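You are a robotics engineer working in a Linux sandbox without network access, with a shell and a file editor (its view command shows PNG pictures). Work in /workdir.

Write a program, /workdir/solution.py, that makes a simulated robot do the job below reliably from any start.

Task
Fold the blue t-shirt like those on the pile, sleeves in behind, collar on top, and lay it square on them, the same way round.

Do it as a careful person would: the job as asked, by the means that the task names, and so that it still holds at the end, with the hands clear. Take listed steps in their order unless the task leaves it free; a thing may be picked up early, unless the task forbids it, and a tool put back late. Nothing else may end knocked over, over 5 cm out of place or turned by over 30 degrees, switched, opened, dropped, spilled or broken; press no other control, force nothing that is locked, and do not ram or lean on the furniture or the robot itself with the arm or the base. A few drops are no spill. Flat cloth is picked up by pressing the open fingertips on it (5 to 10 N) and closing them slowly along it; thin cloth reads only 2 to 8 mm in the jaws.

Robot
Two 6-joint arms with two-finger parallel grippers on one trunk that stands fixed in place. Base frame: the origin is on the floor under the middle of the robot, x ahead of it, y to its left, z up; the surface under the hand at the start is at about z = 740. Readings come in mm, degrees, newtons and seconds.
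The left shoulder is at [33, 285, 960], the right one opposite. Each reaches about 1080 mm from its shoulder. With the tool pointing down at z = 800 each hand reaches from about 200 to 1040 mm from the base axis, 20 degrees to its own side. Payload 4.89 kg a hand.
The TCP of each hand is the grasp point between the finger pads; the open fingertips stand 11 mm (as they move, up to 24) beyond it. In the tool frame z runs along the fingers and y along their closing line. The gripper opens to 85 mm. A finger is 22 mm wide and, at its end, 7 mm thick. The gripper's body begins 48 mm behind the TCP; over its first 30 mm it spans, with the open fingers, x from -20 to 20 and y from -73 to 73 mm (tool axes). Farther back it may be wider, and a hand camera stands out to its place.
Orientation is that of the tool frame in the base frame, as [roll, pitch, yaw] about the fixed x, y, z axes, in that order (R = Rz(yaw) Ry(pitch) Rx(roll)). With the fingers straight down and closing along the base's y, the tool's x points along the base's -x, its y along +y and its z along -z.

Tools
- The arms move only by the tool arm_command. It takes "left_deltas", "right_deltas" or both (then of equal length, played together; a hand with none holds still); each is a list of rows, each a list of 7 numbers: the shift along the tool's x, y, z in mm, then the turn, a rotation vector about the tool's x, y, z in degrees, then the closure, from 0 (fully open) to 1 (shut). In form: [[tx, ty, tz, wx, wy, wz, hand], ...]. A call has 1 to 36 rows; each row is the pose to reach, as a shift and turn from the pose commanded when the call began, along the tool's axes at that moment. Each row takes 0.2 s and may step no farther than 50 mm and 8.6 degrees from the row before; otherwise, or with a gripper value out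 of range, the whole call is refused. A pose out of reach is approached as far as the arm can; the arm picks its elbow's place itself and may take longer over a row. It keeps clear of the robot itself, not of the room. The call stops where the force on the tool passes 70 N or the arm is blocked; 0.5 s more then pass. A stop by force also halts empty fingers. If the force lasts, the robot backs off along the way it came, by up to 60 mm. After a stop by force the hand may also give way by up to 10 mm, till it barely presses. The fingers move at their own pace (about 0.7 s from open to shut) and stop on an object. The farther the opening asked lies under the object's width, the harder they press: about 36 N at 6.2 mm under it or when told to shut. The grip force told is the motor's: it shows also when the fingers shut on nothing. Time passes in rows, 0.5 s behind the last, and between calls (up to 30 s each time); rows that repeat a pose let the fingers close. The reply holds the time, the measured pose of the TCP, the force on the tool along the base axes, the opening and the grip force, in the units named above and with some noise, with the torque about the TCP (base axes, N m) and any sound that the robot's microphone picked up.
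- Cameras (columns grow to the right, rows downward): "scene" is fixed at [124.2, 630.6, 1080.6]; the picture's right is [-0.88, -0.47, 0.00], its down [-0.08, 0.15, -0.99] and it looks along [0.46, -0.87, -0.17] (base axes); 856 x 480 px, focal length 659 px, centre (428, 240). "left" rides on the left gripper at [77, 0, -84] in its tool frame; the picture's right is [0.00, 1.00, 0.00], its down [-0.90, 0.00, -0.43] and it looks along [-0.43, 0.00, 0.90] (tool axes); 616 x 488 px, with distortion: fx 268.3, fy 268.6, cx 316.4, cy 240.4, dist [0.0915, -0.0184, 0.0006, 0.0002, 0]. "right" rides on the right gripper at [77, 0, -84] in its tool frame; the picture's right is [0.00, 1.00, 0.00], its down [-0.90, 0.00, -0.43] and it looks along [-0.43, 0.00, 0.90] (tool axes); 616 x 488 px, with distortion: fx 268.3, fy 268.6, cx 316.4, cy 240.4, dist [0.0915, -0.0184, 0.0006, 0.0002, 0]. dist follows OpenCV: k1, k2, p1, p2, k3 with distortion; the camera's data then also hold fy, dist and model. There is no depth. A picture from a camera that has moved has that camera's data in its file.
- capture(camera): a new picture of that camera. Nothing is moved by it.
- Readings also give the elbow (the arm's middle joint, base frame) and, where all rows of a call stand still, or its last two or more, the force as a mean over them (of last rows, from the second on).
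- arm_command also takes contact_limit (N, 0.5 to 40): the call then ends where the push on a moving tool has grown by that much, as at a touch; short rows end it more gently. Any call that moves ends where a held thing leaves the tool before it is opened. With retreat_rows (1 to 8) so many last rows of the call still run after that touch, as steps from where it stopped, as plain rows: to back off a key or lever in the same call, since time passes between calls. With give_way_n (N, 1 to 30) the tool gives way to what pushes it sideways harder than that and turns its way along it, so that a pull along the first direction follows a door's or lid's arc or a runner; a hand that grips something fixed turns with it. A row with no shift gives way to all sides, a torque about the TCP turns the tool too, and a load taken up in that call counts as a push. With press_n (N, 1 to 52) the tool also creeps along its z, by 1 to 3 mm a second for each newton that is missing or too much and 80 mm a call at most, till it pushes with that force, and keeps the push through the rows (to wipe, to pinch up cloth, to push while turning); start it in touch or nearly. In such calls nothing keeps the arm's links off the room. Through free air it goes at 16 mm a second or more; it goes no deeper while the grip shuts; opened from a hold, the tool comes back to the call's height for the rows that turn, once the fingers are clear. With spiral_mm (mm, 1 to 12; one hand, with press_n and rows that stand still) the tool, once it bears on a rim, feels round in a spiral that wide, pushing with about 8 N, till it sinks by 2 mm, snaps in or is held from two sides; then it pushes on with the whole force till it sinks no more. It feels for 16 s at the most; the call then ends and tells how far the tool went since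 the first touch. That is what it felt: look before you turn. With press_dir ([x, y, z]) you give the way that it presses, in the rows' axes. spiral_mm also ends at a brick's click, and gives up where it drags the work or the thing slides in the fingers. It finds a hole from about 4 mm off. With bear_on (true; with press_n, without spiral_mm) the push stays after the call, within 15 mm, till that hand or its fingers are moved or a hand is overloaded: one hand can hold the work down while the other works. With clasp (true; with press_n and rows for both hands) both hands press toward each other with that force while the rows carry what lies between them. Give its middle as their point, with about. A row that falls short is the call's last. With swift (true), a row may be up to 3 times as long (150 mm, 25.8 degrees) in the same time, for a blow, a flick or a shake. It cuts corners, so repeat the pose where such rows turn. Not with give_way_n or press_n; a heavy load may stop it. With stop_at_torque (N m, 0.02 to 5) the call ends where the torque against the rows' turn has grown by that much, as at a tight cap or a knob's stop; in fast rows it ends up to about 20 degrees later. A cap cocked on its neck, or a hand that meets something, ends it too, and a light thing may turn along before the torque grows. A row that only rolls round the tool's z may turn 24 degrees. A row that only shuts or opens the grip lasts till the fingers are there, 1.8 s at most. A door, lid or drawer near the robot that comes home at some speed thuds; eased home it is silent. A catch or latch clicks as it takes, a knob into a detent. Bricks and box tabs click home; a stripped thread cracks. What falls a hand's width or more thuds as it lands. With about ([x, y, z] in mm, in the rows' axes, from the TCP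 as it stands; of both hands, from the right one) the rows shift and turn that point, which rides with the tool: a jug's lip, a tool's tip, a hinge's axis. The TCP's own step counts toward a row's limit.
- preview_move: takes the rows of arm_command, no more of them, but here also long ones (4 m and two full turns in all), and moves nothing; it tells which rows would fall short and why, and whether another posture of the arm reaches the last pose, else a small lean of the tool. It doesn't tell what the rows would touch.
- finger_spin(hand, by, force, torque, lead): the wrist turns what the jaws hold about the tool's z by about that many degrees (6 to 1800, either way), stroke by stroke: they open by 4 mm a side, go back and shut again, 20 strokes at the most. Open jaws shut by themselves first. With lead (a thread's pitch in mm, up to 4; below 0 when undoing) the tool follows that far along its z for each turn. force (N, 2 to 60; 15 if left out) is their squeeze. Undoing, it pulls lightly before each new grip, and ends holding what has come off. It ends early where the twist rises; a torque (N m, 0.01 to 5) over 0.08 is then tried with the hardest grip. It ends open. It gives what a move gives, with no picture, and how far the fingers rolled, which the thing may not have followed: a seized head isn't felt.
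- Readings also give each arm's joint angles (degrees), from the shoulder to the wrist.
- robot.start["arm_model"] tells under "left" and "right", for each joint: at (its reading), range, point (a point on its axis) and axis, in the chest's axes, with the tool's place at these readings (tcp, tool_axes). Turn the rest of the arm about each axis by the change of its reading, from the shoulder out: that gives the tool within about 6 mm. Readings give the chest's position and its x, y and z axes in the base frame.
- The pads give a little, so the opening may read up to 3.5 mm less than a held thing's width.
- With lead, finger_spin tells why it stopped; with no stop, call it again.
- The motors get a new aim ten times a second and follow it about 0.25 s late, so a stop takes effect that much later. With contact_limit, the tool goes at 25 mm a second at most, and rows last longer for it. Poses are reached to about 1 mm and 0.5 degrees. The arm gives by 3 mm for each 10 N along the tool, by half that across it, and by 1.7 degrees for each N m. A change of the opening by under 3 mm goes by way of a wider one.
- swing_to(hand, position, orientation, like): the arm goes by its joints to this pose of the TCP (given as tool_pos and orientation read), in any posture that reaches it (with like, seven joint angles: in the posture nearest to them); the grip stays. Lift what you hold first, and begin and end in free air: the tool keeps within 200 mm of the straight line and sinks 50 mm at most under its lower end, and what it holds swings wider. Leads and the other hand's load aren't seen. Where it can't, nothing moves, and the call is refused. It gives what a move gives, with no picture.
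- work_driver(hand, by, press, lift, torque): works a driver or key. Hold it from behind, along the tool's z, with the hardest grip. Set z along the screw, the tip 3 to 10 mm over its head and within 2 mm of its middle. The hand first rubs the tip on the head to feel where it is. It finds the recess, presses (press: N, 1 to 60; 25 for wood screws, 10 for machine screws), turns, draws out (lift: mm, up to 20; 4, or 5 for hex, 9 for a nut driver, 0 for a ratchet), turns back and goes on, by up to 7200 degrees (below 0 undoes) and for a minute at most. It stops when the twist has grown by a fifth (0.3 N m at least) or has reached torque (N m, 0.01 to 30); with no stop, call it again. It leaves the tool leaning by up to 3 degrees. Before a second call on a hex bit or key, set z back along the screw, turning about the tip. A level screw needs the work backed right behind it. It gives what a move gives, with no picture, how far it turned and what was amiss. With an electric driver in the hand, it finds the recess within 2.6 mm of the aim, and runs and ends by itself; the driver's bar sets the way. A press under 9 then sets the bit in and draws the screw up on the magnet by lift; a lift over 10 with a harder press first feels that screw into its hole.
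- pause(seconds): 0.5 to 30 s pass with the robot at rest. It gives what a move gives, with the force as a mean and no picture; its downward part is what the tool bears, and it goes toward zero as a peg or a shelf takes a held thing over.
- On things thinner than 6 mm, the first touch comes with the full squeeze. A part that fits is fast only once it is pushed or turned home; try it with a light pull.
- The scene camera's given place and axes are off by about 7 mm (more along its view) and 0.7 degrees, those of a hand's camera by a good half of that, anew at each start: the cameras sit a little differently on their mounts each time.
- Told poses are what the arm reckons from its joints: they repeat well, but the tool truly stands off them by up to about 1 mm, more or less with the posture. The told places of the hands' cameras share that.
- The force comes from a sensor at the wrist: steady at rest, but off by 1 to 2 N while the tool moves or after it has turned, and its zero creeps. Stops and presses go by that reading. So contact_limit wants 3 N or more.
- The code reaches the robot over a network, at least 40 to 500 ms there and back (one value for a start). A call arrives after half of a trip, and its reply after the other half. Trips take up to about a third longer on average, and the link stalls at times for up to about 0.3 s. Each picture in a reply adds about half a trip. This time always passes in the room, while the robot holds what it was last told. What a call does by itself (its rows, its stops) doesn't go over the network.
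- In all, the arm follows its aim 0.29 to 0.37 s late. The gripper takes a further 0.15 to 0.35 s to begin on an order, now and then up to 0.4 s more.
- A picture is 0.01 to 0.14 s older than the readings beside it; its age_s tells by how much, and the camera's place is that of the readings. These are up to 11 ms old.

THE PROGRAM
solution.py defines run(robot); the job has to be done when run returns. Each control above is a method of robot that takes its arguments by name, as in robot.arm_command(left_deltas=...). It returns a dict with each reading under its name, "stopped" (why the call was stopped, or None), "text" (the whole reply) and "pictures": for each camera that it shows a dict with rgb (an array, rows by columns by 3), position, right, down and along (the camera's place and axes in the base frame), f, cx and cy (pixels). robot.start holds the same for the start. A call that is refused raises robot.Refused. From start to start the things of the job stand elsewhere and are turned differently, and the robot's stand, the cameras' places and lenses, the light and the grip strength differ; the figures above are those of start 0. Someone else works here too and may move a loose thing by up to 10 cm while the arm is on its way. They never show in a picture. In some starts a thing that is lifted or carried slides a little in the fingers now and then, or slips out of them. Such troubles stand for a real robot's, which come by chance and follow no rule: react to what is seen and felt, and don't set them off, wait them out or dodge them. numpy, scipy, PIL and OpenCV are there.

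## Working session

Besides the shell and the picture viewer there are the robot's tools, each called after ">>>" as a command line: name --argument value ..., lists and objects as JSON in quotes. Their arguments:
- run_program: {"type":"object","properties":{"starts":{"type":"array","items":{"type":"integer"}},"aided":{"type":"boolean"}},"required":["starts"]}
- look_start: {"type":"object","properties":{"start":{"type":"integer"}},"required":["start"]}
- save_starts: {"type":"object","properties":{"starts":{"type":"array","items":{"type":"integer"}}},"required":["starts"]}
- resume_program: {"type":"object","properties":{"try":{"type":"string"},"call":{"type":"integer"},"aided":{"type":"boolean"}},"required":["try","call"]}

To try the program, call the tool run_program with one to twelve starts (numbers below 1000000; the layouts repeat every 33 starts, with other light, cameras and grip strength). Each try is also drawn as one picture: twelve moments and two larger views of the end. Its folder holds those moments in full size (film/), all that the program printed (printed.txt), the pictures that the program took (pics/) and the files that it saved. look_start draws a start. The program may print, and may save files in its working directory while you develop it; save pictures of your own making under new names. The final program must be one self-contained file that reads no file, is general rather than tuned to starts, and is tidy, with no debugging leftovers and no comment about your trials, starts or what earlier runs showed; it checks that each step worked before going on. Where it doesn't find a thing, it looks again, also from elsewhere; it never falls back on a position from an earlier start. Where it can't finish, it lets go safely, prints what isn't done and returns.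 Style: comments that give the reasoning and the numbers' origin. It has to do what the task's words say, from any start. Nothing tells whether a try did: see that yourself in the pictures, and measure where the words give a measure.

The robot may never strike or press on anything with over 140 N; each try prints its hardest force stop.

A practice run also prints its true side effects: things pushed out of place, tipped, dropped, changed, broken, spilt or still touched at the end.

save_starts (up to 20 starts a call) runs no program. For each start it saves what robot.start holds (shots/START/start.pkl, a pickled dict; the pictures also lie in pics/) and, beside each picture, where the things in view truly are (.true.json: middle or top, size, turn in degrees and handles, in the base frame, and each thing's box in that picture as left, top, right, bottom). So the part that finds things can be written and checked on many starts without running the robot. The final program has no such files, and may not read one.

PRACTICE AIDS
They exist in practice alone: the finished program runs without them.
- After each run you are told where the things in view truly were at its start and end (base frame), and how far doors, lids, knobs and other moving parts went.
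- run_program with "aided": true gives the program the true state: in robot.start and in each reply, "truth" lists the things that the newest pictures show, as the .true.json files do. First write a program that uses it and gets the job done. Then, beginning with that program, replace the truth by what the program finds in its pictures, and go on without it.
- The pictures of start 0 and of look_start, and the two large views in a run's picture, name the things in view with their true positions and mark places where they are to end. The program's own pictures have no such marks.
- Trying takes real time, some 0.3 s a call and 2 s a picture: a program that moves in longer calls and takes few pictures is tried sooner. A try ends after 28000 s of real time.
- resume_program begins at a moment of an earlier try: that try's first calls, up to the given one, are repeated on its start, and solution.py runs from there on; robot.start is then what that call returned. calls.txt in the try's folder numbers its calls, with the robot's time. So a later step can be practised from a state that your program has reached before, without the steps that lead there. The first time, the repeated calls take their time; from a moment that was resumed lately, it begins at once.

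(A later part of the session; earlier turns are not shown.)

```bash
cd /workdir/dev; cat p7_job.py
```

```text
# ------------------------ The job

LAYS = 12           # two to four lays spread a shirt; far more mean that there is no room for it
ATTEMPTS = 4


class Job:
    def __init__(self, robot):
        self.robot, self.body = robot, Body(robot)
        self.corrections = {h: np.zeros(6) for h in HANDS}
        self.pile = self.map = self.top = self.room = self.spot = None
        self.home = {h: self.body.pose(h) for h in HANDS}
        self.shirt_near = self.taken_at = self.views = None
        self.leeway = 0.0       # a fold is first held to more than the job asks, as stacking adds its own error

    # ---- looking

    def pictures(self):
        return [View(self.robot.capture(camera=h)["pictures"][h], h, self.corrections[h]) for h in HANDS]

    def view(self, target, distance, aside=130.0, apart=0.0, ahead=None, turns=(0, 0)):
        """Both cameras look at `target` (or at points `apart` to each side of it), each from its own side."""
        body = self.body
        ahead = bearing(target) if ahead is None else ahead
        for extra in (0, 60, 120):
            left = heading(ahead + 90)
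            cost, route = body.plan([Stop({h: body.viewpoint(h, at(target + s * apart * left, 0), distance,
                                                             ahead + turn, s * (aside + extra) * left)
                                           for h, s, turn in zip(HANDS, (1, -1), turns)}, "fixed")], flips=(0,))
            if cost < body.IMPOSSIBLE:
                self.go(route)
                if min(body.opening.values()) < FULL_OPEN:      # wide fingers hide least, but need room
                    body.grip({h: FULL_OPEN for h in HANDS})
                return self.pictures()
        return []

    def survey(self):
        """Find the blue things, then look at them from several sides: that corrects the cameras'
        places, and gives the pile and the free part of the table."""
        views = self.pictures()
        patch = Patch((650, 0), 800, 4.0)
        for elsewhere in ((600, 0), (550, 350), (550, -350), None):
            blue = opened(np.any([view.colours(patch, 30.0)[1] for view in views], 0), 8)
            blue = patch.xy[blue & (patch.xy[..., 0] > 200)]        # the arms have light blue caps
            if len(blue) > 1000:
                break
            if elsewhere is None:
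                raise Setback("no blue shirts are to be seen")
            views += self.view(np.array(elsewhere, float), 600)
        middle = blue.mean(0)
        ahead = wrap(bearing(np.linalg.eigh(np.cov(blue.T))[1][:, 0]), 180)
        views += self.view(middle + 60 * heading(ahead), 600, 60, 150, ahead)
        for distance, aside, turn in ((430, 20, -80), (430, 60, 75), (380, 0, -150), (380, 0, 0)):
            views += self.view(middle, distance, aside, 150, ahead, (turn, -turn))
        self.corrections = calibrate(views, middle)
        for view in views:
            view.position, view.axes = view.corrected(self.corrections[view.camera])
        self.map = Patch(middle, 800, 4.0)
        pile = find_pile(views, self.map)
        if pile is None:
            raise Setback("the pile of folded shirts is not to be seen")
        self.top = table_top(views, self.map, pile.axes.origin)
        self.note_pile(pile)
        loose = opened(silhouette(views, self.map, 10.0)[0], 3) & (self.room > 0)
        if not blobs(loose, 300):
            raise Setback("no loose shirt is to be seen beside the pile")
        self.shirt_near = self.map.xy[max(blobs(loose, 300), key=np.sum)].mean(0)

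    def note_pile(self, pile):
        """Work out the free table, and the heights that hands and arms must keep above."""
        self.pile, patch = pile, self.map
        under_pile = patch.fill(pile.corners(12))
        free = self.top & ~under_pile
        self.room = (ndimage.distance_transform_edt(free) - ndimage.distance_transform_edt(~free)) * patch.step
        # Whatever is not bare table counts as 70 mm high, except the gap between table and robot.
        behind_edge = np.any([patch.sample(self.top, k * patch.xy) for k in np.linspace(0.3, 0.94, 17)], 0)
        to_things = ndimage.distance_transform_edt(~(under_pile | (behind_edge & ~self.top))) * patch.step
        self.body.ground = lambda xy, within=24: TABLE + (patch.sample(to_things, xy) <= within) * max(70.0, pile.height + 10)

    def see_shirt(self, near, distance=560.0, height=4.0):
        """The loose shirt's outline, and whether its print shows."""
        for _ in range(4):
            views = self.views = self.view(near, distance)
            for view in views:
                view.hide(np.array([at(c, h) for c in self.pile.corners(14) for h in (0, self.pile.height)]))
            patch = Patch(near, 480, 2.0)
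            cloth, white, seen = silhouette(views, patch, height)
            cloth = opened(cloth, 2) & (self.map.sample(self.room, patch.xy) > -60)
            found = max(blobs(cloth, 3000), key=np.sum, default=None)
            if found is not None:
                outline = patch.outline(found)
                cut = patch.sample(cv2.dilate((~seen).astype("u1"), disc(3)), outline) > 0
                cut &= ~patch.sample(patch.fill(self.pile.corners(50)), outline)
                near = self.shirt_near = outline.mean(0)
                if cut.sum() < 3:
                    return outline, (white & found).sum() > 500
            distance = min(distance + 80, 700)
        self.shirt_near = None
        raise Setback("the loose shirt is not to be seen")

    # ---- choosing places on the table

    def guess(self, *path):
        return np.minimum(*awkwardness(self.body, path))

    def best_place(self, footprint, guess_for, cost_of):
        """Where to lay something down. All places are rated by room and by a guess at the holds that
        follow; the best are planned in full, the more of them the harder they turn out."""
        def cramped(axes):
            return (np.maximum(45 - self.map.sample(self.room, axes.world(footprint)).min(-1), 0) / 14) ** 2

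        def rated(middle, collar):
            place = centred(footprint, middle, collar)
            return 8 * cramped(place) + cost_of(place), middle, place

        cells = self.map.xy[::5, ::5][self.room[::5, ::5] > 130]
        middles, collars = np.repeat(cells, 36, 0), np.tile(np.arange(0.0, 360, 10), len(cells))
        axes = centred(footprint, middles[:, None], collars[:, None])
        guesses = cramped(axes) + guess_for(axes)
        best = (np.inf,)
        for tried in range(1, 13):
            k = guesses.argmin()
            best = min(best, rated(middles[k], collars[k]), key=itemgetter(0))
            if best[0] < 16 * tried:
                return best[2]
            guesses[(np.linalg.norm(middles - middles[k], axis=1) < 70) & (abs(wrap(collars - collars[k])) < 15)] = np.inf
        for _ in range(3):      # at the limit of reach a small shift or turn may do it
            for step in np.vstack([np.diag([20, 20, 7]), -np.diag([20, 20, 7])]):
                if best[0] > self.body.IMPOSSIBLE:
                    best = min(best, rated(best[1] + step[:2], best[2].collar + step[2]), key=itemgetter(0))
        return best[2]

    def cost(self, *steps, from_here=False):
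        return sum(Hold(self.body, *step[:3], from_here=from_here).cost for step in steps)

    def last_steps(self, axes):
        length = self.pile.size[1]
        return hem_fold(axes, mirrored(GRIP_U, HEM[1]), length), stacking(axes, length, self.pile, self.short(length))

    def guess_last_steps(self, axes):
        hem = [(axes.world(mirrored(GRIP_U, v)), 0) for v in (HEM[1] + 30, 80)]
        fold = mirrored(GRIP_U, self.pile.size[1])
        return self.guess(*hem) + self.guess((axes.world(fold), 0), (self.pile.axes.world(fold[::-1]), 0))

    def fold_cost(self, place, from_here=False):
        """What both side folds would cost with the shirt flat in this place, and to where it had
        best be drawn, if at all, once its near side is folded in."""
        width, side = self.pile.size[0], near_side(place)

        def fold(axes, side):
            return self.cost(side_fold(axes, CORNERS * [side, 1], width), from_here=from_here)

        best = (fold(place, -side), None)
        if best[0] > 8:
            half_folded = np.minimum(PATTERN, (width / 2, np.inf))
            shifts = np.array([way * heading(turn) for way in range(20, 161, 20) for turn in (0, -30, 30)])
            rooms = self.map.sample(self.room, place.world((half_folded + shifts[:, None]) * [side, 1])).min(-1)
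            shift = shifts[np.argmax(shifts[:, 0] - np.maximum(35 - rooms, 0) ** 2 / 40)]
            nearer = Axes(place.world(shift * [side, 1]), place.collar)
            cost = 6 + self.cost(sliding(place, nearer, ON_FLAP * [side, 1]), from_here=from_here) + fold(nearer, -side)
            best = min(best, (cost, nearer), key=itemgetter(0))
        return fold(place, side) + best[0], best[1]

    def short(self, length):
        """By how much the hands fall short of hanging the packet over the pile's collar."""
        for short in np.arange(0.0, 100, 3):
            points = self.pile.axes.world(mirrored(GRIP_U, short - length / 2 - 4))
            poses = [np.r_[at(p, length + self.pile.height + 26), self.pile.axes.collar + 90, 0, 0] for p in points]
            if all(self.body.choices(h, Stop(None), pose)[0][0] < self.body.IMPOSSIBLE for h, pose in zip(HANDS, poses)):
                return short
        return 0.0

    def choose_spot(self):
        """Where the shirt should lie face down to be folded."""
        def drawback(axes, side):
            """The trailing hem corner bunches up if it sweeps over the pile. Where the shirt can only be laid
            toward its right, the first lay ends face up, which costs one more."""
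            sweep = (HEM * [-1, 1] - np.outer((20, 50, 80, 110), heading(LEVEL))) * [side, 1]
            return (self.body.ground(axes.world(sweep)) > TABLE).sum(-1) + (side < 0)

        def guess_for(axes):
            lays = [self.guess((axes.world((CORNERS + [DRAG + 20, -100]) * [-side, 1]), 420)) + 3 * drawback(axes, side)
                    for side in (1, -1)]
            folds = [self.guess((axes.world((CORNERS - [(50, 20), (20, 5)]) * [side, 1]), 0)) for side in (1, -1)]
            return np.minimum(*lays) + sum(folds) + np.minimum(self.guess_last_steps(axes), 6)

        def cost_of(place):
            lay = np.inf
            for side in (1, -1):
                if lay > 30 * drawback(place, side):
                    cost = self.side_hold(place, CORNERS * [-side, 1], place, side, from_here=False)[0]
                    lay = min(lay, 30 * drawback(place, side) + cost)
            # A laid shirt lies up to 4 degrees askew; the folds must be possible either way.
            turned = [centred(PATTERN, place.world(PATTERN.mean(0)), place.collar + turn) for turn in (-4, 4)]
            return lay + np.mean([self.fold_cost(axes)[0] for axes in turned])

        self.spot = self.best_place(PATTERN[::3], guess_for, cost_of)
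        if self.map.sample(self.room, self.spot.world(PATTERN)).min() < -35:
            raise Impasse("there is no room to spread the shirt within reach of both hands")

    def side_hold(self, axes, corners, place, side, slant=LEVEL, from_here=True):
        """Cost and hold for a lay by one side. With the hands level the shirt hangs evenly between them;
        drawn straight across, which is only for want of reach, it tends to pleat."""
        best = (np.inf,)
        for *manner, drawback in ((slant, True, 0), (slant, False, 100), (0.0, False, 250)):
            if best[0] > drawback:
                hold = Hold(self.body, *side_lay(self.body, axes, corners, place, side, *manner), from_here=from_here)
                best = min(best, (hold.cost + drawback, hold), key=itemgetter(0))
        return best

    # ---- handling

    def go(self, route, until=None):
        if not self.body.play(route, until):
            raise Setback(f"a move fell short ({self.body.now['stopped'] or 'out of reach'})")

    def take(self, hold):
        body = self.body
        if hold.cost >= body.IMPOSSIBLE:
            raise Setback("the cloth is out of reach")
        body.opening = {h: hold.opening for h in HANDS}
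        self.go(hold.route, "over")
        # The force sensors' zero creeps by up to 10 N, and a press goes by their reading.
        idle = self.robot.pause(seconds=0.5)
        self.taken_at = {h: body.pose(h) for h in HANDS}
        self.go(hold.route, "down")
        for h, shift, pinch in hold.pinches:
            self.pinch(h, shift, pinch, idle[h + "_force"][2])

    def pinch(self, hand, shift, pinch, idle_force):
        """Press the fingertips on and shut them slowly; after a miss, try deeper and harder."""
        body = self.body
        down = body.pose(hand)
        for tries, force in enumerate((7.0, 9.0, 10.0, 10.0)):
            if tries:
                again = down + tries * np.r_[6 * unit(shift) - 0.7 * UP, 0, 0, 0]
                raised = np.r_[30 * UP, 0, 0, 0]
                body.opening[hand] = pinch.opening
                body.command({hand: [body.pose(hand) + raised] * 2 + [again + raised] * 3 + [again + raised / 3, again]})
            # With the zero too far off no press can be asked for; the fingers' own lengthening then gives 7 N.
            press = dict(press_n=max(force + idle_force, 1.0), press_dir=(-body.frame(hand)[2]).tolist())
            body.grip({hand: 0.0}, 6, {hand: shift}, **(press if force + idle_force > 0 else {}))
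            if body.now[hand + "_gripper_width"] > (max(pinch.layers - (tries > 0), min(pinch.layers, 2)) - 0.7) * LAYER:
                return
        raise Setback("the cloth could not be pinched")

    def check_held(self):
        """Two layers of this cloth read 1.4 mm or more; empty jaws read 0."""
        if min(self.body.now[h + "_gripper_width"] for h in HANDS) < 0.6:
            raise Setback("a hand holds no cloth")

    def carry(self, hold, until):
        self.go(hold.route, until)
        self.check_held()

    def tauten(self, most):
        """Move the hands apart until the cloth pulls, and give the width at which it is just taut."""
        body = self.body
        line = body.tip("left") - body.tip("right")
        step = np.r_[unit(line), 0, 0, 0] * (most - np.linalg.norm(line)) / 2
        body.play([(Stop(None, speed=25.0), {h: body.pose(h) + s * step for h, s in zip(HANDS, (1, -1))})], contact_limit=3)
        return np.linalg.norm(body.tip("left") - body.tip("right"))

    def put_down(self, hold):
        """The hands move on while they open, so that the rear finger does not push the cloth back."""
        self.carry(hold, "laid")
        shifts = {h: 15 * np.r_[hold.forward, abs(self.body.frame(h)[2, 1])] for h in HANDS}
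        self.body.grip({h: 30.0 for h in HANDS}, 3, shifts)
        self.taken_at = None
        self.go(hold.route)

    def let_go(self):
        """Bring whatever is held back to where it was taken up, and open the fingers low over the table."""
        body = self.body
        if self.taken_at:
            high = {h: np.r_[pose[:2], max(pose[2], body.tip(h)[2]), pose[3:]] for h, pose in self.taken_at.items()}
            low = {h: pose - np.r_[50 * UP, 0, 0, 0] for h, pose in self.taken_at.items()}
            cost, route = body.plan([Stop(high, speed=150.0), Stop(low, speed=120.0)], flips=(0,))
            if cost < body.IMPOSSIBLE:
                body.play(route)
        body.grip({h: OPENING for h in HANDS}, 2)
        self.taken_at = None

    def withdraw(self):
        """Raise the hands and take them to their places at the start: together, or one first."""
        body = self.body
        raised = {h: body.pose(h) + np.r_[max(TABLE + 200 - body.tip(h)[2], 0) * UP, 0, 0, 0] for h in HANDS}
        ways = [[raised, self.home], [self.home]] + [[raised, {**raised, h: self.home[h]}, self.home] for h in HANDS]
        cost, route = min((body.plan([Stop(poses) for poses in way]) for way in ways), key=itemgetter(0))
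        if cost < body.IMPOSSIBLE:
            body.play(route)

    # ---- the steps

    def open_out(self, shirt):
        """Hang a crumpled shirt up by its two farthest tips and draw it out on the table."""
        body, tips = self.body, shirt.tips()
        if cross(tips[0] - tips[1], shirt.outline.mean(0) - tips[1]) < 0:
            tips = tips[::-1]       # so the side that lies on top stays on top
        pinches = [Pinch(tip - INSET * heading(shirt.outward(tip)), shirt.outward(tip), (-60, 60)) for tip in tips]
        half = min(np.linalg.norm(tips[0] - tips[1]), 440) / 2
        # The cloth comes to lie up to 390 mm behind the hands, askew to one side or the other.
        half_print = np.array([(150, -10), (205, 190), (205, 272), (30, 385)], float)
        footprint = resample(np.vstack([half_print, half_print[::-1] * [-1, 1]]), 30)
        lay = lambda place: laying(body, pinches, place.world(mirrored(half, 0)), -place.v, 380.0)

        def onward(axes):
            return 2 * self.guess((axes.world([(170, 100), (130, 330)]), 0), (self.spot.world(side_points(0)), 0))

        def guess_for(axes):
            ends = [(axes.world(mirrored(half, v)), height) for v, height in ((380 + DRAG, 400), (0, 0))]
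            return self.guess((tips, 0), *ends) + onward(axes)

        place = self.best_place(footprint, guess_for, lambda p: Hold(body, *lay(p), from_here=False).cost + 8 * onward(p))
        return self.hang_and_lay(Hold(body, *lay(place)), 40, 8)

    def hang_and_lay(self, hold, slack, ease):
        """The route is planned for the widest hold; the cloth is lifted `slack` narrower, then pulled taut."""
        most = hold.width()
        self.take(hold)
        hold.narrow(self.body, min(most - slack, np.linalg.norm(self.body.tip("left") - self.body.tip("right"))), "hung")
        self.carry(hold, "hung")
        hold.narrow(self.body, self.tauten(most + ease) - ease)
        self.put_down(hold)
        return np.mean([self.body.tip(h)[:2] for h in HANDS], 0) - 200 * hold.forward

    def lay_by_side(self, shirt, by_left, slant):
        """Hung by the cuff and the hem corner of one side, the shirt and its other sleeve fall straight.
        As far as reach allows it is laid face down (turning it over and back rolls its front askew on its
        back), and taken by the wearer's left or right as wished. Gives where it lies then, and whether it was taken by the left."""
        left = -1 if shirt.face_up else 1
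        options = []
        for side, toward in product((1, -1), repeat=2):
            cost, hold = self.side_hold(shirt.axes, shirt.corners(side), self.spot, toward, slant)
            ends_face_up = shirt.face_up != (side != toward)
            cost += 450 * ((side == left) != by_left) + 600 * ends_face_up
            options.append((cost, hold, side == left))
        _, hold, by_left = min(options, key=itemgetter(0))
        return self.hang_and_lay(hold, 45, 20), by_left

    def smoothing(self, shirt, side):
        """Pleats form on the side that hung free. Lifted by that side to about the middle, stretched and
        drawn down again while the other side stays on the table, the cloth must lie flat."""
        still = align(PATTERN[side * PATTERN[:, 0] < -100], shirt.outline, shirt.axes)[0]
        place = Axes(still.world(20 * heading(LEVEL) * [side, 1]), still.collar)
        return Hold(self.body, *side_lay(self.body, shirt.axes, shirt.corners(side), place, side, LEVEL, True, 220.0))

    def look(self, near):
        return Shirt(*self.see_shirt(near))

    def spread(self):
        """Lay the shirt out until it lies flat and face down. A pleat of 15 mm across it takes
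        3.5 % off its area; the demands ease a little with each lay, and the slant is varied."""
        shirt, by_left, smoothed = self.look(self.shirt_near), False, 2
        for lays in range(LAYS + 1):
            ease = max(lays - 3, 0)
            pleated = shirt.wrinkles(self.views) > 13 + ease
            if not (shirt.face_up or pleated) and shirt.spread > 0.985 - 0.005 * ease and shirt.flaw() < 20 + 3 * ease:
                cost, nearer = self.fold_cost(shirt.axes, True)
                if cost < self.body.IMPOSSIBLE:
                    return shirt, nearer
                smoothed = 2
            if lays == LAYS:
                raise Impasse("the shirt will not lie flat within reach")
            held = (1 if by_left else -1) * (-1) ** smoothed        # face down, the wearer's left is +u
            if (smoothed < 1 + pleated and not shirt.face_up and shirt.spread > 0.84 and shirt.side_length(held) > 300
                    and (hold := self.smoothing(shirt, -held)).cost < self.body.IMPOSSIBLE):
                near, smoothed = self.hang_and_lay(hold, 0, 20), smoothed + 1
            elif shirt.spread > 0.55 and min(shirt.disorder(1), shirt.disorder(-1)) < 155:
                (near, by_left), smoothed = self.lay_by_side(shirt, not by_left, LEVEL - 4 * (ease // 2 % 3)), 0
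            else:
                near, by_left, smoothed = self.open_out(shirt), False, 2
            shirt = self.look(near)

    def follow(self, shirt, untouched, height):
        """Look again after a fold; the part of the outline that was left alone tells any shift."""
        outline, face_up = self.see_shirt(shirt.middle, 500.0, height)
        part = shirt.local()[untouched(*shirt.local().T)]
        return Shirt(outline, face_up, align(part, outline, align(part, outline, shirt.axes)[0], scale=5.0)[0])

    def turn_over(self, step):
        hold = Hold(self.body, *step)
        self.take(hold)
        self.put_down(hold)

    def fold_side(self, shirt, side):
        width = self.pile.size[0]
        self.turn_over(side_fold(shirt.axes, shirt.corners(side), width))
        shirt = self.follow(shirt, lambda u, v: (side * u < 0) | ((side * u < 65) & (v < 100)), 7.0)
        off = [side * shirt.edge((0, v), (side, 0))[0] - fold_line(v, width) for v in range(60, 400, 20)]
        if np.abs(off).max() > 21 + self.leeway or np.mean(off[:9]) < -10 - self.leeway:
            raise Setback("a side did not fold in straight")
        return shirt

    def slide(self, shirt, place, points):
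        hold = Hold(self.body, *sliding(shirt.axes, place, points))
        self.take(hold)
        self.taken_at = None
        # Half a millimetre deeper than the press, the fingertips stay in touch although poses are 1 mm off.
        pressed = {h: self.body.tip(h)[2] - corner_drop(self.body.pose(h)) - 0.5 for h in HANDS}
        for _, poses in hold.route[:-1]:
            for h, pose in poses.items():
                pose[2] = pressed[h] + corner_drop(pose)
        self.go(hold.route, "laid")
        self.go(hold.route)
        moved = self.follow(Shirt(place.world(shirt.local()), False, place), lambda u, v: abs(u) < HEM[0] + 10, 7.0)
        if abs(moved.spread - shirt.spread) > 0.04:
            raise Setback("the shirt lost its shape as it was slid")
        return moved

    def bring_round(self, strip):
        """Hands that stand side by side pinch upright and hold all layers. If that gains much, the
        strip is slid to where they stand best for the hem and for the way to the pile."""
        footprint, now = resample(strip.local(), 25), strip.axes

        def blocked(axes):
            start, end = (a.world(ON_STRIP.mean(0)) for a in (now, axes))
            way = [centred(ON_STRIP, start + k * (end - start), now.collar + k * wrap(axes.collar - now.collar))
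                   for k in np.linspace(0.2, 1, 5)]
            return np.any([self.map.sample(self.room, a.world(footprint)).min(-1) < 12 for a in way], 0) * self.body.IMPOSSIBLE

        def guess_for(axes):
            return blocked(axes) + self.guess_last_steps(axes) + self.guess(*[(a.world(ON_STRIP), 0) for a in (now, axes)])

        def cost_of(place):
            return blocked(place) + 2 * self.cost(*self.last_steps(place)) + self.cost(sliding(now, place, ON_STRIP))

        place = self.best_place(footprint, guess_for, cost_of)
        worthwhile = cost_of(place) + 20 < 2 * self.cost(*self.last_steps(now))
        return self.slide(strip, place, ON_STRIP) if worthwhile else strip

    def fold_hem(self, shirt):
        length = self.pile.size[1]
        v = shirt.edge((0, 0), (0, 1))[1] - INSET
        across = [shirt.edge((0, v), (side, 0))[0] - side * 20 for side in (1, -1)]
        across = np.mean(across) + np.array([0.5, -0.5]) * max(across[0] - across[1], 112)
        self.turn_over(hem_fold(shirt.axes, np.array([shirt.edge((u, 0), (0, 1)) for u in across]), length))
        packet = self.follow(shirt, lambda u, v: v < length - 60, 14.0)
        size = fit_box(packet.outline, packet.axes.collar)[1]
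        if abs(size - self.pile.size).max() > 18 + self.leeway:
            raise Setback("the hem did not fold up to the pile's size")
        if packet.extreme((0, -1))[1] < -10 - self.leeway:
            raise Setback("the hem was folded up past the collar")
        return packet

    def stack(self, packet):
        box, (_, length) = fit_box(packet.outline, packet.axes.collar)
        axes = Axes(box.origin, (box.collar + packet.axes.collar) / 2)
        axes = Axes(axes.world((0, -length / 2)), axes.collar)
        for short in self.short(length) + np.arange(0, 25, 4):
            hold = Hold(self.body, *stacking(axes, length, self.pile, short))
            if hold.cost < self.body.IMPOSSIBLE:
                break
        self.take(hold)
        self.carry(hold, "hung")
        self.carry(hold, "above")
        self.put_down(hold)

    def pile_views(self):
        near = self.pile.axes.origin
        return self.view(near, 420, ahead=self.pile.axes.collar) + self.view(near, 420, turns=(-70, 70))

    def see_pile(self):
        return Folded(self.pile_views(), self.pile.axes.origin)

    def faults(self):
        """What is amiss with the shirt on the pile. The limits are those of a neat fold."""
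        pile, views = self.pile, self.pile_views()
        top = Folded(views, pile.axes.origin)
        if top.height < pile.height + 15:
            raise Setback("the shirt has not come to lie on the pile")
        u, v = pile.axes.local(top.outline).T
        edges = np.array([np.percentile(u, 85), -np.percentile(u, 15), -v.min(), v.max()])
        patch, juts = Patch(pile.axes.origin, 200, 2.0), []
        for s, view, edge in zip((1, -1), views, np.maximum(edges, pile.size[0] / 2)):
            # A flap low at a side shows only from that side, and a slanting view makes a neat side bulge too.
            cloth = opened(view.colours(patch, pile.height + 5)[1], 2) & patch.fill(pile.corners(45))
            slant = abs(s * pile.axes.local(view.position[:2])[0] - edge) / (view.position[2] - TABLE)
            juts.append(np.max(s * pile.axes.local(patch.xy[cloth])[:, 0], initial=0) - edge - slant * pile.height)
        checks = {"its edges lie over 25 mm off the pile's": abs(edges - np.repeat(pile.size / 2, 2)).max() > 25,
                  "it is not smooth and square": top.fullness < 0.84 or top.height > pile.height + 48,
                  "it does not lie face up, the same way round": (len(top.print) < 0.4 * len(pile.print)
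                                                                  or abs(wrap(top.axes.collar - pile.axes.collar)) > 10),
                  "cloth sticks out by over 15 mm": max(juts) > 15}
        return [fault for fault, found in checks.items() if found]

    def attempt(self):
        if self.shirt_near is None:
            self.survey()
            self.choose_spot()
        shirt, nearer = self.spread()
        self.note_pile(self.see_pile())     # its size shows better with no heap beside it
        side = near_side(shirt.axes)
        shirt = self.fold_side(shirt, side)
        if nearer:
            shirt = self.slide(shirt, nearer, ON_FLAP * [side, 1])
        strip = self.fold_side(shirt, -side)
        self.note_pile(self.see_pile())     # it may have been moved meanwhile
        self.stack(self.fold_hem(self.bring_round(strip)))
        return self.faults()

    def work(self):
        """Gives what is not done in the end."""
        for setbacks in range(ATTEMPTS):
            self.leeway = 3.0 * setbacks
            try:
                faults = self.attempt()
                self.withdraw()
                return faults
            except (Setback, self.robot.Refused) as trouble:
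                print(f"Setback: {trouble}.")
                self.let_go()
                self.withdraw()
                if isinstance(trouble, Impasse):
                    break
        return ["the shirt is not folded and stacked"]


def run(robot):
    faults = Job(robot).work()
    print("Not done: " + "; ".join(faults) + "." if faults else "The shirt lies folded on the pile.")
```

```bash
cd /workdir/dev; cat p3_see.py p4_scene.py p5_shirt.py; cat ecommon.py; cat e31.py; cat mk.sh
```

```text
# ------------------------ Seeing

class Patch:
    """A square-pixel map of part of a level plane; rows run along x, columns along y."""

    def __init__(self, centre, half, step):
        self.step, self.origin = step, np.asarray(centre[:2], float) - half
        ticks = np.arange(0, 2 * half, step)
        self.xy = np.stack(np.meshgrid(ticks, ticks, indexing="ij"), -1) + self.origin

    def sample(self, image, xy):
        index = np.clip(np.rint((xy - self.origin) / self.step).astype(int), 0, len(image) - 1)
        return image[index[..., 0], index[..., 1]]

    def outline(self, mask, spacing=4.0):
        """The largest blob's outline, anticlockwise, as evenly spaced points."""
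        contours = cv2.findContours(mask.astype("u1"), cv2.RETR_EXTERNAL, cv2.CHAIN_APPROX_NONE)[0]
        points = max(contours, key=cv2.contourArea)[:, 0, ::-1] * self.step + self.origin
        return resample(ndimage.gaussian_filter1d(points, 1.0, axis=0, mode="wrap"), spacing)

    def fill(self, outline):
        mask = np.zeros(self.xy.shape[:2], "u1")
        corners = np.rint((outline - self.origin)[:, ::-1] / self.step).astype("i4")
        return cv2.fillPoly(mask, [corners], 1) > 0


def area_of(outline):
    return 0.5 * cross(outline, np.roll(outline, -1, 0)).sum()


def resample(outline, spacing):
    outline = outline if area_of(outline) > 0 else outline[::-1]
    ring = np.vstack([outline, outline[:1]])
    length = np.r_[0, np.cumsum(np.linalg.norm(np.diff(ring, axis=0), axis=1))]
    ticks = np.linspace(0, length[-1], max(int(length[-1] / spacing), 8), endpoint=False)
    return np.column_stack([np.interp(ticks, length, column) for column in ring.T])


def tints(image):
    """How blue, how green and how light each pixel is, as logarithms: a cast only shifts these."""
    log = np.log(cv2.GaussianBlur(image.astype("f4"), (0, 0), 0.8) + 12)
    return log[..., 2] - log[..., 0], log[..., 1] - log[..., ::2].mean(2), log.mean(2)


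class View:
    """One picture with its camera's place."""

    def __init__(self, picture, camera, correction=np.zeros(6)):
        self.camera, self.rgb = camera, np.asarray(picture["rgb"], "u1")
        self.told = (np.array(picture["position"], float),
                     np.column_stack([picture[k] for k in ("right", "down", "along")]))
        self.position, self.axes = self.corrected(correction)
        self.lens = np.array([[picture["f"], 0, picture["cx"]],
                              [0, picture.get("fy", picture["f"]), picture["cy"]], [0, 0, 1]], float)
        self.distortion = np.array(picture.get("dist", np.zeros(5)), float)
        self.clear = self.unhidden()
        self.cast = self.table_tints()

    def corrected(self, correction):
        """Place and axes after a small shift (mm) and turn (degrees) in the camera's own axes."""
        position, axes = self.told
        return position + axes @ correction[:3], axes @ Rotation.from_rotvec(correction[3:], degrees=True).as_matrix()

    def unhidden(self):
        """Pixels that the hand's own fingers leave free: these are dark and rise from the lower edge,
        to no higher than the picture's middle."""
        bright = cv2.GaussianBlur(self.rgb, (0, 0), 1.5).max(2)
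        dark = bright < 0.55 * np.percentile(bright, 80)
        dark[:len(dark) // 2 + 10] = False
        dark = cv2.morphologyEx(dark.astype("u1"), cv2.MORPH_CLOSE, np.ones((15, 15), "u1"))
        labels = ndimage.label(dark)[0]
        fingers = np.isin(labels, labels[-1][labels[-1] > 0])
        return cv2.dilate(fingers.astype("u1"), np.ones((19, 19), "u1")) == 0

    def table_tints(self):
        """The table is grey and fills much of every picture, so the commonest pale colour tells the cast."""
        blue, green, light = (tint[self.clear] for tint in tints(self.rgb))
        weights = (light > np.log(85)) / (1 + (blue / 0.3) ** 2 + (green / 0.1) ** 2) ** 2
        counts, blues, greens = np.histogram2d(blue, green, 60, [(-0.6, 0.6), (-0.3, 0.3)], weights=weights)
        i, j = np.unravel_index(ndimage.gaussian_filter(counts, 2).argmax(), counts.shape)
        return blues[i:i + 2].mean(), greens[j:j + 2].mean(), np.log(170)

    def pixels(self, points):
        local = (points - self.position) @ self.axes
        x, y = np.moveaxis(local[..., :2] / np.maximum(local[..., 2:], 1.0), -1, 0)
        k1, k2, p1, p2, k3 = self.distortion
        r2 = np.minimum(x * x + y * y, 3.0)       # the lens model turns back far outside the picture
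        gain = 1 + r2 * (k1 + r2 * (k2 + r2 * k3))
        u = self.lens[0, 0] * (x * gain + 2 * p1 * x * y + p2 * (r2 + 2 * x * x)) + self.lens[0, 2]
        v = self.lens[1, 1] * (y * gain + 2 * p2 * x * y + p1 * (r2 + 2 * y * y)) + self.lens[1, 2]
        return np.where(r2 < 3.0, u, -99).astype("f4"), np.where(r2 < 3.0, v, -99).astype("f4")

    def hide(self, points):
        """Leave out the pixels covered by the convex body with these corners."""
        u, v = self.pixels(points)
        corners = np.column_stack([u, v])[u != -99]
        if len(corners) > 2:
            self.clear &= cv2.fillConvexPoly(np.zeros(self.clear.shape, "u1"), cv2.convexHull(corners.astype("i4")), 1) == 0

    def from_above(self, patch, height):
        """The picture laid onto the plane so high over the table, and where it covers that plane."""
        u, v = self.pixels(np.dstack([patch.xy, np.full(patch.xy.shape[:2], TABLE + height)]))
        seen = cv2.remap(self.clear.astype("f4"), u, v, cv2.INTER_LINEAR) > 0.99
        return cv2.remap(self.rgb, u, v, cv2.INTER_LINEAR), seen

    def colours(self, patch, height):
        """Masks of the patch: seen, blue cloth, bare table, and not blue but bright (print)."""
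        image, seen = self.from_above(patch, height)
        blue, green, light = (tint - cast for tint, cast in zip(tints(image), self.cast))
        grey = seen & (abs(blue) < 0.2) & (abs(green) < 0.07) & (light > -0.7)
        if grey.sum() > 200:
            blue, green, light = (tint - np.median(tint[grey]) for tint in (blue, green, light))
        glaring = (image[..., 2] > 250) & (image[..., 0] < 225)     # overexposed, the cloth turns pale cyan
        cloth = seen & np.where(glaring, (blue > 0.17) & (green < 0.7 * blue), (blue > 0.26) & (green < 0.42 * blue))
        table = seen & (abs(blue) < 0.1) & (abs(green) < 0.055) & (light > -0.55) & (light < 0.3)
        return seen, cloth, table, seen & ~cloth & (blue < 0.26) & (light > -0.15)


def landmarks(view, patch):
    """SIFT features of the view from above, which looks alike from any pose, with their rays."""
    image, seen = view.from_above(patch, 20.0)
    grey = cv2.createCLAHE(2.0).apply(image[..., 0])
    mask = cv2.erode(seen.astype("u1"), np.ones((11, 11), "u1"))
    keys, codes = cv2.SIFT_create(900, contrastThreshold=0.025, enable_precise_upscale=True).detectAndCompute(grey, mask)
    xy = np.array([k.pt[::-1] for k in keys]).reshape(-1, 2) * patch.step + patch.origin
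    rays = unit(np.column_stack([xy, np.full(len(xy), TABLE + 20.0)]) - view.position) @ view.axes
    return xy, rays, codes


def calibrate(views, centre):
    """The hand cameras sit about 4 mm and 0.4 degrees off their told places, which is 6 mm on the
    table. Find the corrections that make the rays to the same landmark meet."""
    patch = Patch(centre, 640, 1.6)
    marks = [landmarks(view, patch) for view in views]
    pairs = []
    for a, b in combinations(range(len(views)), 2):
        if min(len(marks[a][0]), len(marks[b][0])) < 2:
            continue
        found = cv2.BFMatcher().knnMatch(marks[a][2], marks[b][2], k=2)
        i, j = np.array([(m.queryIdx, m.trainIdx) for m, n in found if m.distance < 0.75 * n.distance], int).reshape(-1, 2).T
        near = np.linalg.norm(marks[a][0][i] - marks[b][0][j], axis=1) < 90
        pairs.append((a, b, marks[a][1][i[near]], marks[b][1][j[near]]))

    def misses(x):
        places = [view.corrected(x.reshape(2, 6)[HANDS.index(view.camera)]) for view in views]
        gaps = [unit(np.cross(ra @ places[a][1].T, rb @ places[b][1].T)) @ (places[a][0] - places[b][0])
                for a, b, ra, rb in pairs]
        gaps = np.concatenate([[0.0], *gaps])
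        # False matches count little (Cauchy, 1 mm); the told places count by their stated errors.
        return np.r_[np.sign(gaps) * np.sqrt(np.log1p(gaps ** 2)), x / np.tile([2.5] * 3 + [0.25] * 3, 2)]

    return dict(zip(HANDS, least_squares(misses, np.zeros(12), max_nfev=40).x.reshape(2, 6)))


def disc(radius):
    return cv2.getStructuringElement(cv2.MORPH_ELLIPSE, (2 * int(radius) + 1,) * 2)


def opened(mask, radius):
    return cv2.morphologyEx(mask.astype("u1"), cv2.MORPH_OPEN, disc(radius)) > 0


def closed(mask, radius):
    return cv2.morphologyEx(mask.astype("u1"), cv2.MORPH_CLOSE, disc(radius)) > 0


def blobs(mask, least):
    labels, count = ndimage.label(mask)
    return [labels == k for k in np.flatnonzero(np.bincount(labels.ravel()) >= least) if k]


def silhouette(views, patch, height):
    """Where the plane at this height cuts through garments: the cells that (nearly) every view
    that sees them shows as cloth or as print enclosed by cloth. Also the print, and what was seen."""
    seen, cloth, white = (np.zeros(patch.xy.shape[:2]) for _ in range(3))
    for view in views:
        sees, blue, _, bright = view.colours(patch, height)
        solid = sees & ~np.any(blobs(opened(sees & ~blue, 1), 14000 / patch.step ** 2), axis=0)
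        solid &= closed(blue, 30 / patch.step)
        seen, cloth, white = seen + sees, cloth + solid, white + (solid & bright)
    return (cloth > 0.8 * seen), (white > 0.5 * seen), seen > 0


def fit_box(outline, angle):
    """The box around an outline, turned like the rectangle that best follows its sides (rounded
    corners and lumps count little there). Gives its axes, from its middle, and (width, length)."""
    def misses(x):
        return (np.abs(Axes(x[:2], x[2]).local(outline)) - x[3:] / 2).max(1)

    guess = np.r_[outline.mean(0), angle, 0.95 * np.ptp(Axes((0, 0), angle).local(outline), axis=0)]
    axes = Axes((0, 0), least_squares(misses, guess, loss="soft_l1", f_scale=2.0).x[2])
    u, v = axes.local(outline).T
    bounds = np.array([np.percentile(u, [5, 95]), [v.min(), v.max()]])
    return Axes(axes.world(bounds.mean(1)), axes.collar), np.ptp(bounds, axis=1)


class Folded:
    """The top of a stack of folded shirts: middle, the way the collar points, size, height, print."""

    def __init__(self, views, near):
        patch = Patch(near, 200, 2.0)
        inner = np.linalg.norm(patch.xy - near, axis=-1) < 110
        self.height = min(range(10, 130, 3), key=lambda height: self.disagreement(views, near, height))
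        # The rounded edges lie about 10 mm lower than the top.
        cloth = opened(silhouette(views, patch, self.height - 10)[0], 2)
        cloth = closed(max(blobs(cloth, 1), key=lambda blob: (blob & inner).sum()), 30)     # print may reach the edge
        self.outline = patch.outline(cloth)
        _, sides, angle = cv2.minAreaRect(self.outline.astype("f4"))
        axes, self.size = fit_box(self.outline, angle + 90 * (sides[1] > sides[0]))
        self.fullness = area_of(self.outline) / self.size.prod()
        # The print is on the chest, so the collar is at the other end.
        self.print = patch.xy[cloth & silhouette(views, patch, self.height)[1]]
        self.axes = Axes(axes.origin, wrap(axes.collar + 180 * (axes.local(self.print)[:, 1].sum() < 0)))

    @staticmethod
    def disagreement(views, near, height):
        """Laid onto the plane of the top shirt, all views show its print in the same place."""
        patch = Patch(near, 100, 3.0)
        layers = [view.colours(patch, height) for view in views]
        seen, white = sum(layer[0].astype(float) for layer in layers), sum(layer[3].astype(float) for layer in layers)
        return (white * (seen - white)).sum() / max((white * (seen - 1)).sum(), 1)

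    def corners(self, margin=0.0):
        signs = np.array([[1, 1], [1, -1], [-1, -1], [-1, 1]])
        return self.axes.world(signs * (self.size / 2 + margin))


def find_pile(views, patch):
    """Of the blue things, the pile is the rectangle with a print on it."""
    cloth = opened(ndimage.binary_fill_holes(silhouette(views, patch, 45.0)[0]), 40 / patch.step)
    stacks = [Folded(views, patch.xy[blob].mean(0)) for blob in blobs(cloth, 15000 / patch.step ** 2)]
    stacks = [s for s in stacks if s.fullness > 0.82 and len(s.print) > 300]
    return max(stacks, key=lambda s: s.fullness, default=None)


def table_top(views, patch, inside):
    """The stretch of table, bare or under cloth, around a point that is known to be on it."""
    layers = [view.colours(patch, 0.0) for view in views]
    seen = sum(layer[0].astype(int) for layer in layers)
    top = sum((layer[1] | layer[2]).astype(int) for layer in layers) > 0.5 * seen
    top = opened(closed(top | silhouette(views, patch, 0.0)[0], 6 / patch.step), 70 / patch.step)
    labels = ndimage.label(top)[0]
    return top & (labels == patch.sample(labels, inside))


# Half the outline of such a shirt lying flat, (u, v) in mm as measured from above: back of the
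# neck, collar point, shoulder, the cuff's two corners, armpit, hem corner.
HALF_PATTERN = np.array([(0, 10), (25, 8), (46, 0), (58, 13), (100, 30), (150, 50),
                         (205, 77), (252, 115), (199, 193), (157, 182), (157, 432)], float)
PATTERN = resample(np.vstack([HALF_PATTERN, HALF_PATTERN[:0:-1] * [-1, 1]]), 8.0)
CUFF, ARMPIT, HEM = HALF_PATTERN[[7, 9, 10]]
CORNERS = np.array([CUFF, HEM])


def align(model, outline, axes, mutual=False, scale=15.0):
    """Shift and turn `axes` until the `model` points (in these axes) lie on the outline; points
    more than about `scale` off count little. Gives the axes and the mean distance left."""
    on_outline, on_model = cKDTree(outline), cKDTree(model)
    for _ in range(25):
        a, b = model, outline[on_outline.query(axes.world(model))[1]]
        if mutual:
            a, b = np.vstack([a, model[on_model.query(axes.local(outline))[1]]]), np.vstack([b, outline])
        gaps = np.linalg.norm(axes.world(a) - b, axis=1)
        weights = 1 / (1 + (gaps / scale) ** 2)
        from_middle, to_middle = np.average(a, 0, weights), np.average(b, 0, weights)
        a, b = axes.world(a) - axes.world(from_middle), b - to_middle
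        collar = axes.collar + np.degrees(np.arctan2(weights @ cross(a, b), weights @ (a * b).sum(1)))
        axes = Axes(Axes(to_middle, collar).world(-from_middle), collar)
    return axes, np.minimum(gaps, 50).mean()


class Shirt:
    """The loose shirt as it is seen from above."""

    def __init__(self, outline, face_up, axes=None):
        self.outline, self.face_up, self.axes = outline, face_up, axes
        self.middle = (outline.min(0) + outline.max(0)) / 2
        self.spread = area_of(outline) / area_of(PATTERN)
        if axes is None:
            guesses = [centred(PATTERN, outline.mean(0), collar) for collar in range(0, 360, 15)]
            fits = [align(PATTERN, outline[::2], guess, True) for guess in guesses]
            self.axes, self.misfit = min(fits, key=lambda fit: fit[1] + 0.1 * self.stray_notches(fit[0]))
            if self.misfit < 10:        # nearly flat: the body alone gives the axes, wherever the sleeves lie
                self.axes = align(PATTERN[abs(PATTERN[:, 0]) <= HEM[0]], outline, self.axes, scale=6.0)[0]

    def stray_notches(self, axes):
        """How far the outline's notches lie from the armpits: this tells a side from the hem."""
        before, after = np.roll(self.outline, 8, 0), np.roll(self.outline, -8, 0)
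        depth = np.maximum(cross(unit(after - before), self.outline - before), 0.01)
        off = np.linalg.norm(abs(axes.local(self.outline)) - ARMPIT, axis=1)
        return np.average(np.minimum(off, 200), weights=depth ** 3)

    def local(self):
        return self.axes.local(self.outline)

    def extreme(self, direction, v_range=(-np.inf, np.inf)):
        """The outline's farthest point in a direction, in the shirt's axes."""
        points = self.local()
        outside = abs(points[:, 1] - np.clip(points[:, 1], *v_range))
        return points[np.argmax(points @ direction - 10 * outside)]

    def edge(self, start, direction):
        """Where the ray from `start` last leaves the outline, in the shirt's axes."""
        start, direction = np.array(start, float), np.array(direction, float)
        points = self.local() - start
        along, off = points @ direction, abs(cross(points, direction))
        return start + direction * along[off < off.min() + 3].max()

    def corners(self, side):
        """The cuff's upper corner and the hem's corner on one side, in the shirt's axes."""
        return np.array([self.extreme((side, -0.15), (20, 230)), self.extreme((side, 1))])

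    def side_length(self, side):
        """From cuff to hem corner: 330 mm on a flat shirt."""
        return np.linalg.norm(np.diff(self.corners(side), axis=0))

    def disorder(self, side):
        """How far the two corners of a side lie from where a flat shirt has them, in sum."""
        return np.linalg.norm(abs(self.corners(side)) - CORNERS, axis=1).sum()

    def flaw(self):
        """How far the outline strays from the flat shirt's, at worst. The cuffs are folded away and count half."""
        return max((cKDTree(other).query(points)[0] / (1 + (abs(points[:, 0]) > HEM[0] + 20))).max()
                   for points, other in permutations((PATTERN, self.local())))

    def wrinkles(self, views):
        """How much the body's shading varies over 10 to 30 mm, per mille; the knit alone gives about 9."""
        patch = Patch(self.middle, 300, 2.0)
        body = (abs(self.axes.local(patch.xy) - (0, 230)) < (130, 160)).all(-1)
        total, count = 0.0, 0
        for view in views:
            image, seen = view.from_above(patch, 4.0)
            red, seen = np.log(image[..., 0] + 12.0), cv2.erode(seen.astype("u1"), disc(8))
            total, count = total + seen * (cv2.GaussianBlur(red, (0, 0), 2) - cv2.GaussianBlur(red, (0, 0), 6)), count + seen
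        return 1000 * (total / np.maximum(count, 1))[body].std()

    def tips(self):
        """The two points of the outline that lie farthest apart."""
        apart = np.linalg.norm(self.outline[:, None] - self.outline, axis=-1)
        return self.outline[list(np.unravel_index(apart.argmax(), apart.shape))]

    def outward(self, tip):
        """The direction in which a corner of the outline points."""
        nearby = self.outline[np.linalg.norm(self.outline - tip, axis=1) < 45]
        return bearing(tip - nearby.mean(0) + 5 * unit(tip - self.middle))


import inspect as _insp
R1=lambda v:np.round(np.asarray(v,float)).astype(int).tolist()
def dump(name,**k): _pickle.dump(k,open(name+".pk","wb"))
def why(b,route):
    for i,(st,p) in enumerate(route):
        B=[];out=[]
        for h in HANDS:
            a=b.arms[h]; sp,spin,bend,balls=a.posture(p[h][:3],leaned(p[h][3],p[h][None,4:])); B.append(balls)
            rough=a.side*(p[h][3]-bearing(p[h][:3]-a.base))-12; spin=rough+wrap(spin-rough); up=balls[:,2:-5]
            room=(up[...,2]-Arm.RADII[2:-5]-b.ground(up[...,:2]))[0]; post=(np.hypot(balls[...,0]-a.base[0],balls[...,1])-Arm.RADII-50).min()
            out+=[(h,k,round(float(v))) for k,v in dict(reach=6-sp[0],spin=abs(spin[0])-168,bend=100*(.3-bend[0]),post=-post,**{"room%d"%(room.argmin()+2):3-room.min()}).items() if v>0]
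        g=gaps_between(*B)[0,0]
        if out or g<8: LOG("#why",i,st.name,st.kind,out,"gap %.0f"%g,[R1(p[h]) for h in HANDS])
class Dev(Job):
    def survey(s):
        Job.survey(s); p=s.pile; LOG("#pile",R1(p.axes.origin),round(p.axes.collar,1),R1(p.size),p.height); dump("corr",**s.corrections)
    def choose_spot(s,*a):
        t=_time.process_time(); r=Job.choose_spot(s,*a); LOG("#spot",R1(s.spot.origin),s.spot.collar,"cpu %.1f"%(_time.process_time()-t)); return r
    def take(s,hold):
        LOG("#hold",_insp.stack()[2].function,round(hold.cost,1),"ways",",".join("%s%.0f"%(h[0],wrap(bearing(-x)-p.outward)) for h,x,p in hold.pinches),[(st.name,[R1(p[h]) for h in HANDS]) for st,p in hold.route if st.name in("down","laid")])
        if hold.cost>=1000: why(s.body,hold.route)
        if __import__("os").environ.get("ROUTE")==_insp.stack()[1].function: [print(st.name,st.kind,[R1(p[h]) for h in HANDS]) for st,p in hold.route]
        dump("h%03d"%s.robot.n,pts=[(st.name,[p[h].copy() for h in HANDS]) for st,p in hold.route if st.name in("down","laid")],shifts={h:x for h,x,_ in hold.pinches})
        Job.take(s,hold); LOG("#width",[s.body.now[h+"_gripper_width"] for h in HANDS])
    def tauten(s,most):
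        d=lambda:round(np.linalg.norm(s.body.tip("left")-s.body.tip("right"))); a=d(); w=Job.tauten(s,most); LOG("#taut",a,d(),bool(s.body.now["stopped"])); return w
    def carry(s,hold,until):
        names=[f.function for f in _insp.stack()]
        Job.carry(s,hold,until)
        if "stack" in names: LOG("#"+until,s.robot.n); until=="above" and s.robot.capture(camera="scene")
    def note(s,sh):
        dump("s%03d"%s.robot.n,outline=sh.outline,origin=sh.axes.origin,collar=sh.axes.collar)
        LOG("#shirt",s.robot.n,R1(sh.axes.origin),round(sh.axes.collar,1),"spread %.3f misfit %.1f flaw %.0f"%(sh.spread,getattr(sh,"misfit",0),sh.flaw()),sh.face_up,"L",R1([sh.edge(np.array([u,0]),(0,1))[1] for u in(-50,0,50)]),"W",R1([[sh.edge(np.array([0,v]),(k,0))[0] for k in(-1,1)] for v in(60,120,190,280,370) if v<sh.local()[:,1].max()]))
        return sh
    def look(s,near): sh=Job.look(s,near); LOG("#wr %.1f"%sh.wrinkles(s.views)); return s.note(sh)
    def lay_by_side(s,sh,l,sl):
        s.vary(); r=Job.lay_by_side(s,sh,l,sl); LOG("#lay","B" if r[1] else "A"); return r
    def vary(s): pass
    def pile_views(s): s.pv=Job.pile_views(s); return s.pv
    def let_go(s): LOG("#!",__import__("sys").exc_info()[1]); Job.let_go(s)
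    def follow(s,*a): return s.note(Job.follow(s,*a))
    def faults(s):
        r=Job.faults(s); LOG("#! faults",r); p=s.pile; f=Folded(s.pv,p.axes.origin)
        LOG("#final",R1(p.axes.local(f.axes.origin)),"ang %.1f"%wrap(f.axes.collar-p.axes.collar),R1(f.size),"h",f.height,"full %.2f"%f.fullness,"print",len(f.print),R1(p.axes.local(f.print.mean(0))) if len(f.print) else None,{k:s.robot.truth["blue t-shirt"][k] for k in("top_z",)} if s.robot.truth else "")
        if s.robot.truth: LOG("#corners",R1(p.axes.local(np.array(s.robot.truth["blue t-shirt"]["own_corners"])[:,:2])),R1(p.axes.local(s.robot.truth["blue t-shirt"]["neck"][:2])))
        s.robot.capture(camera="scene"); return r
HEAPS=[[524,-29],[464,-84],[785,-289],[517,12],[478,-126],[486,-219],[558,-231],[666,-31],[501,-63],[660,-90],[780,-110],[367,-36],[484,-65],[385,-196],[394,-306],[742,133],[494,-42],[529,-119],[567,-41],[486,-29],[429,-45],[587,-160],[629,281],[602,-131],[473,-185],[437,-137],[488,-36],[407,-183],[522,-182],[849,283],[537,-164],[756,-18],[621,-78]]
def layout(r): return int(np.linalg.norm(np.array(HEAPS)-r.truth["blue t-shirt"]["centre"][:2],axis=1).argmin()) if "blue t-shirt" in r.truth else -1
def run(robot):
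    global LAYS,ATTEMPTS
    r=Spy(robot); LAYS,ATTEMPTS=8,2; Dev(r).work()
cd /workdir/dev; (cat p[0-9]_*.py; echo; echo) | cat - dbg.py ecommon.py $1 > ../solution.py
```

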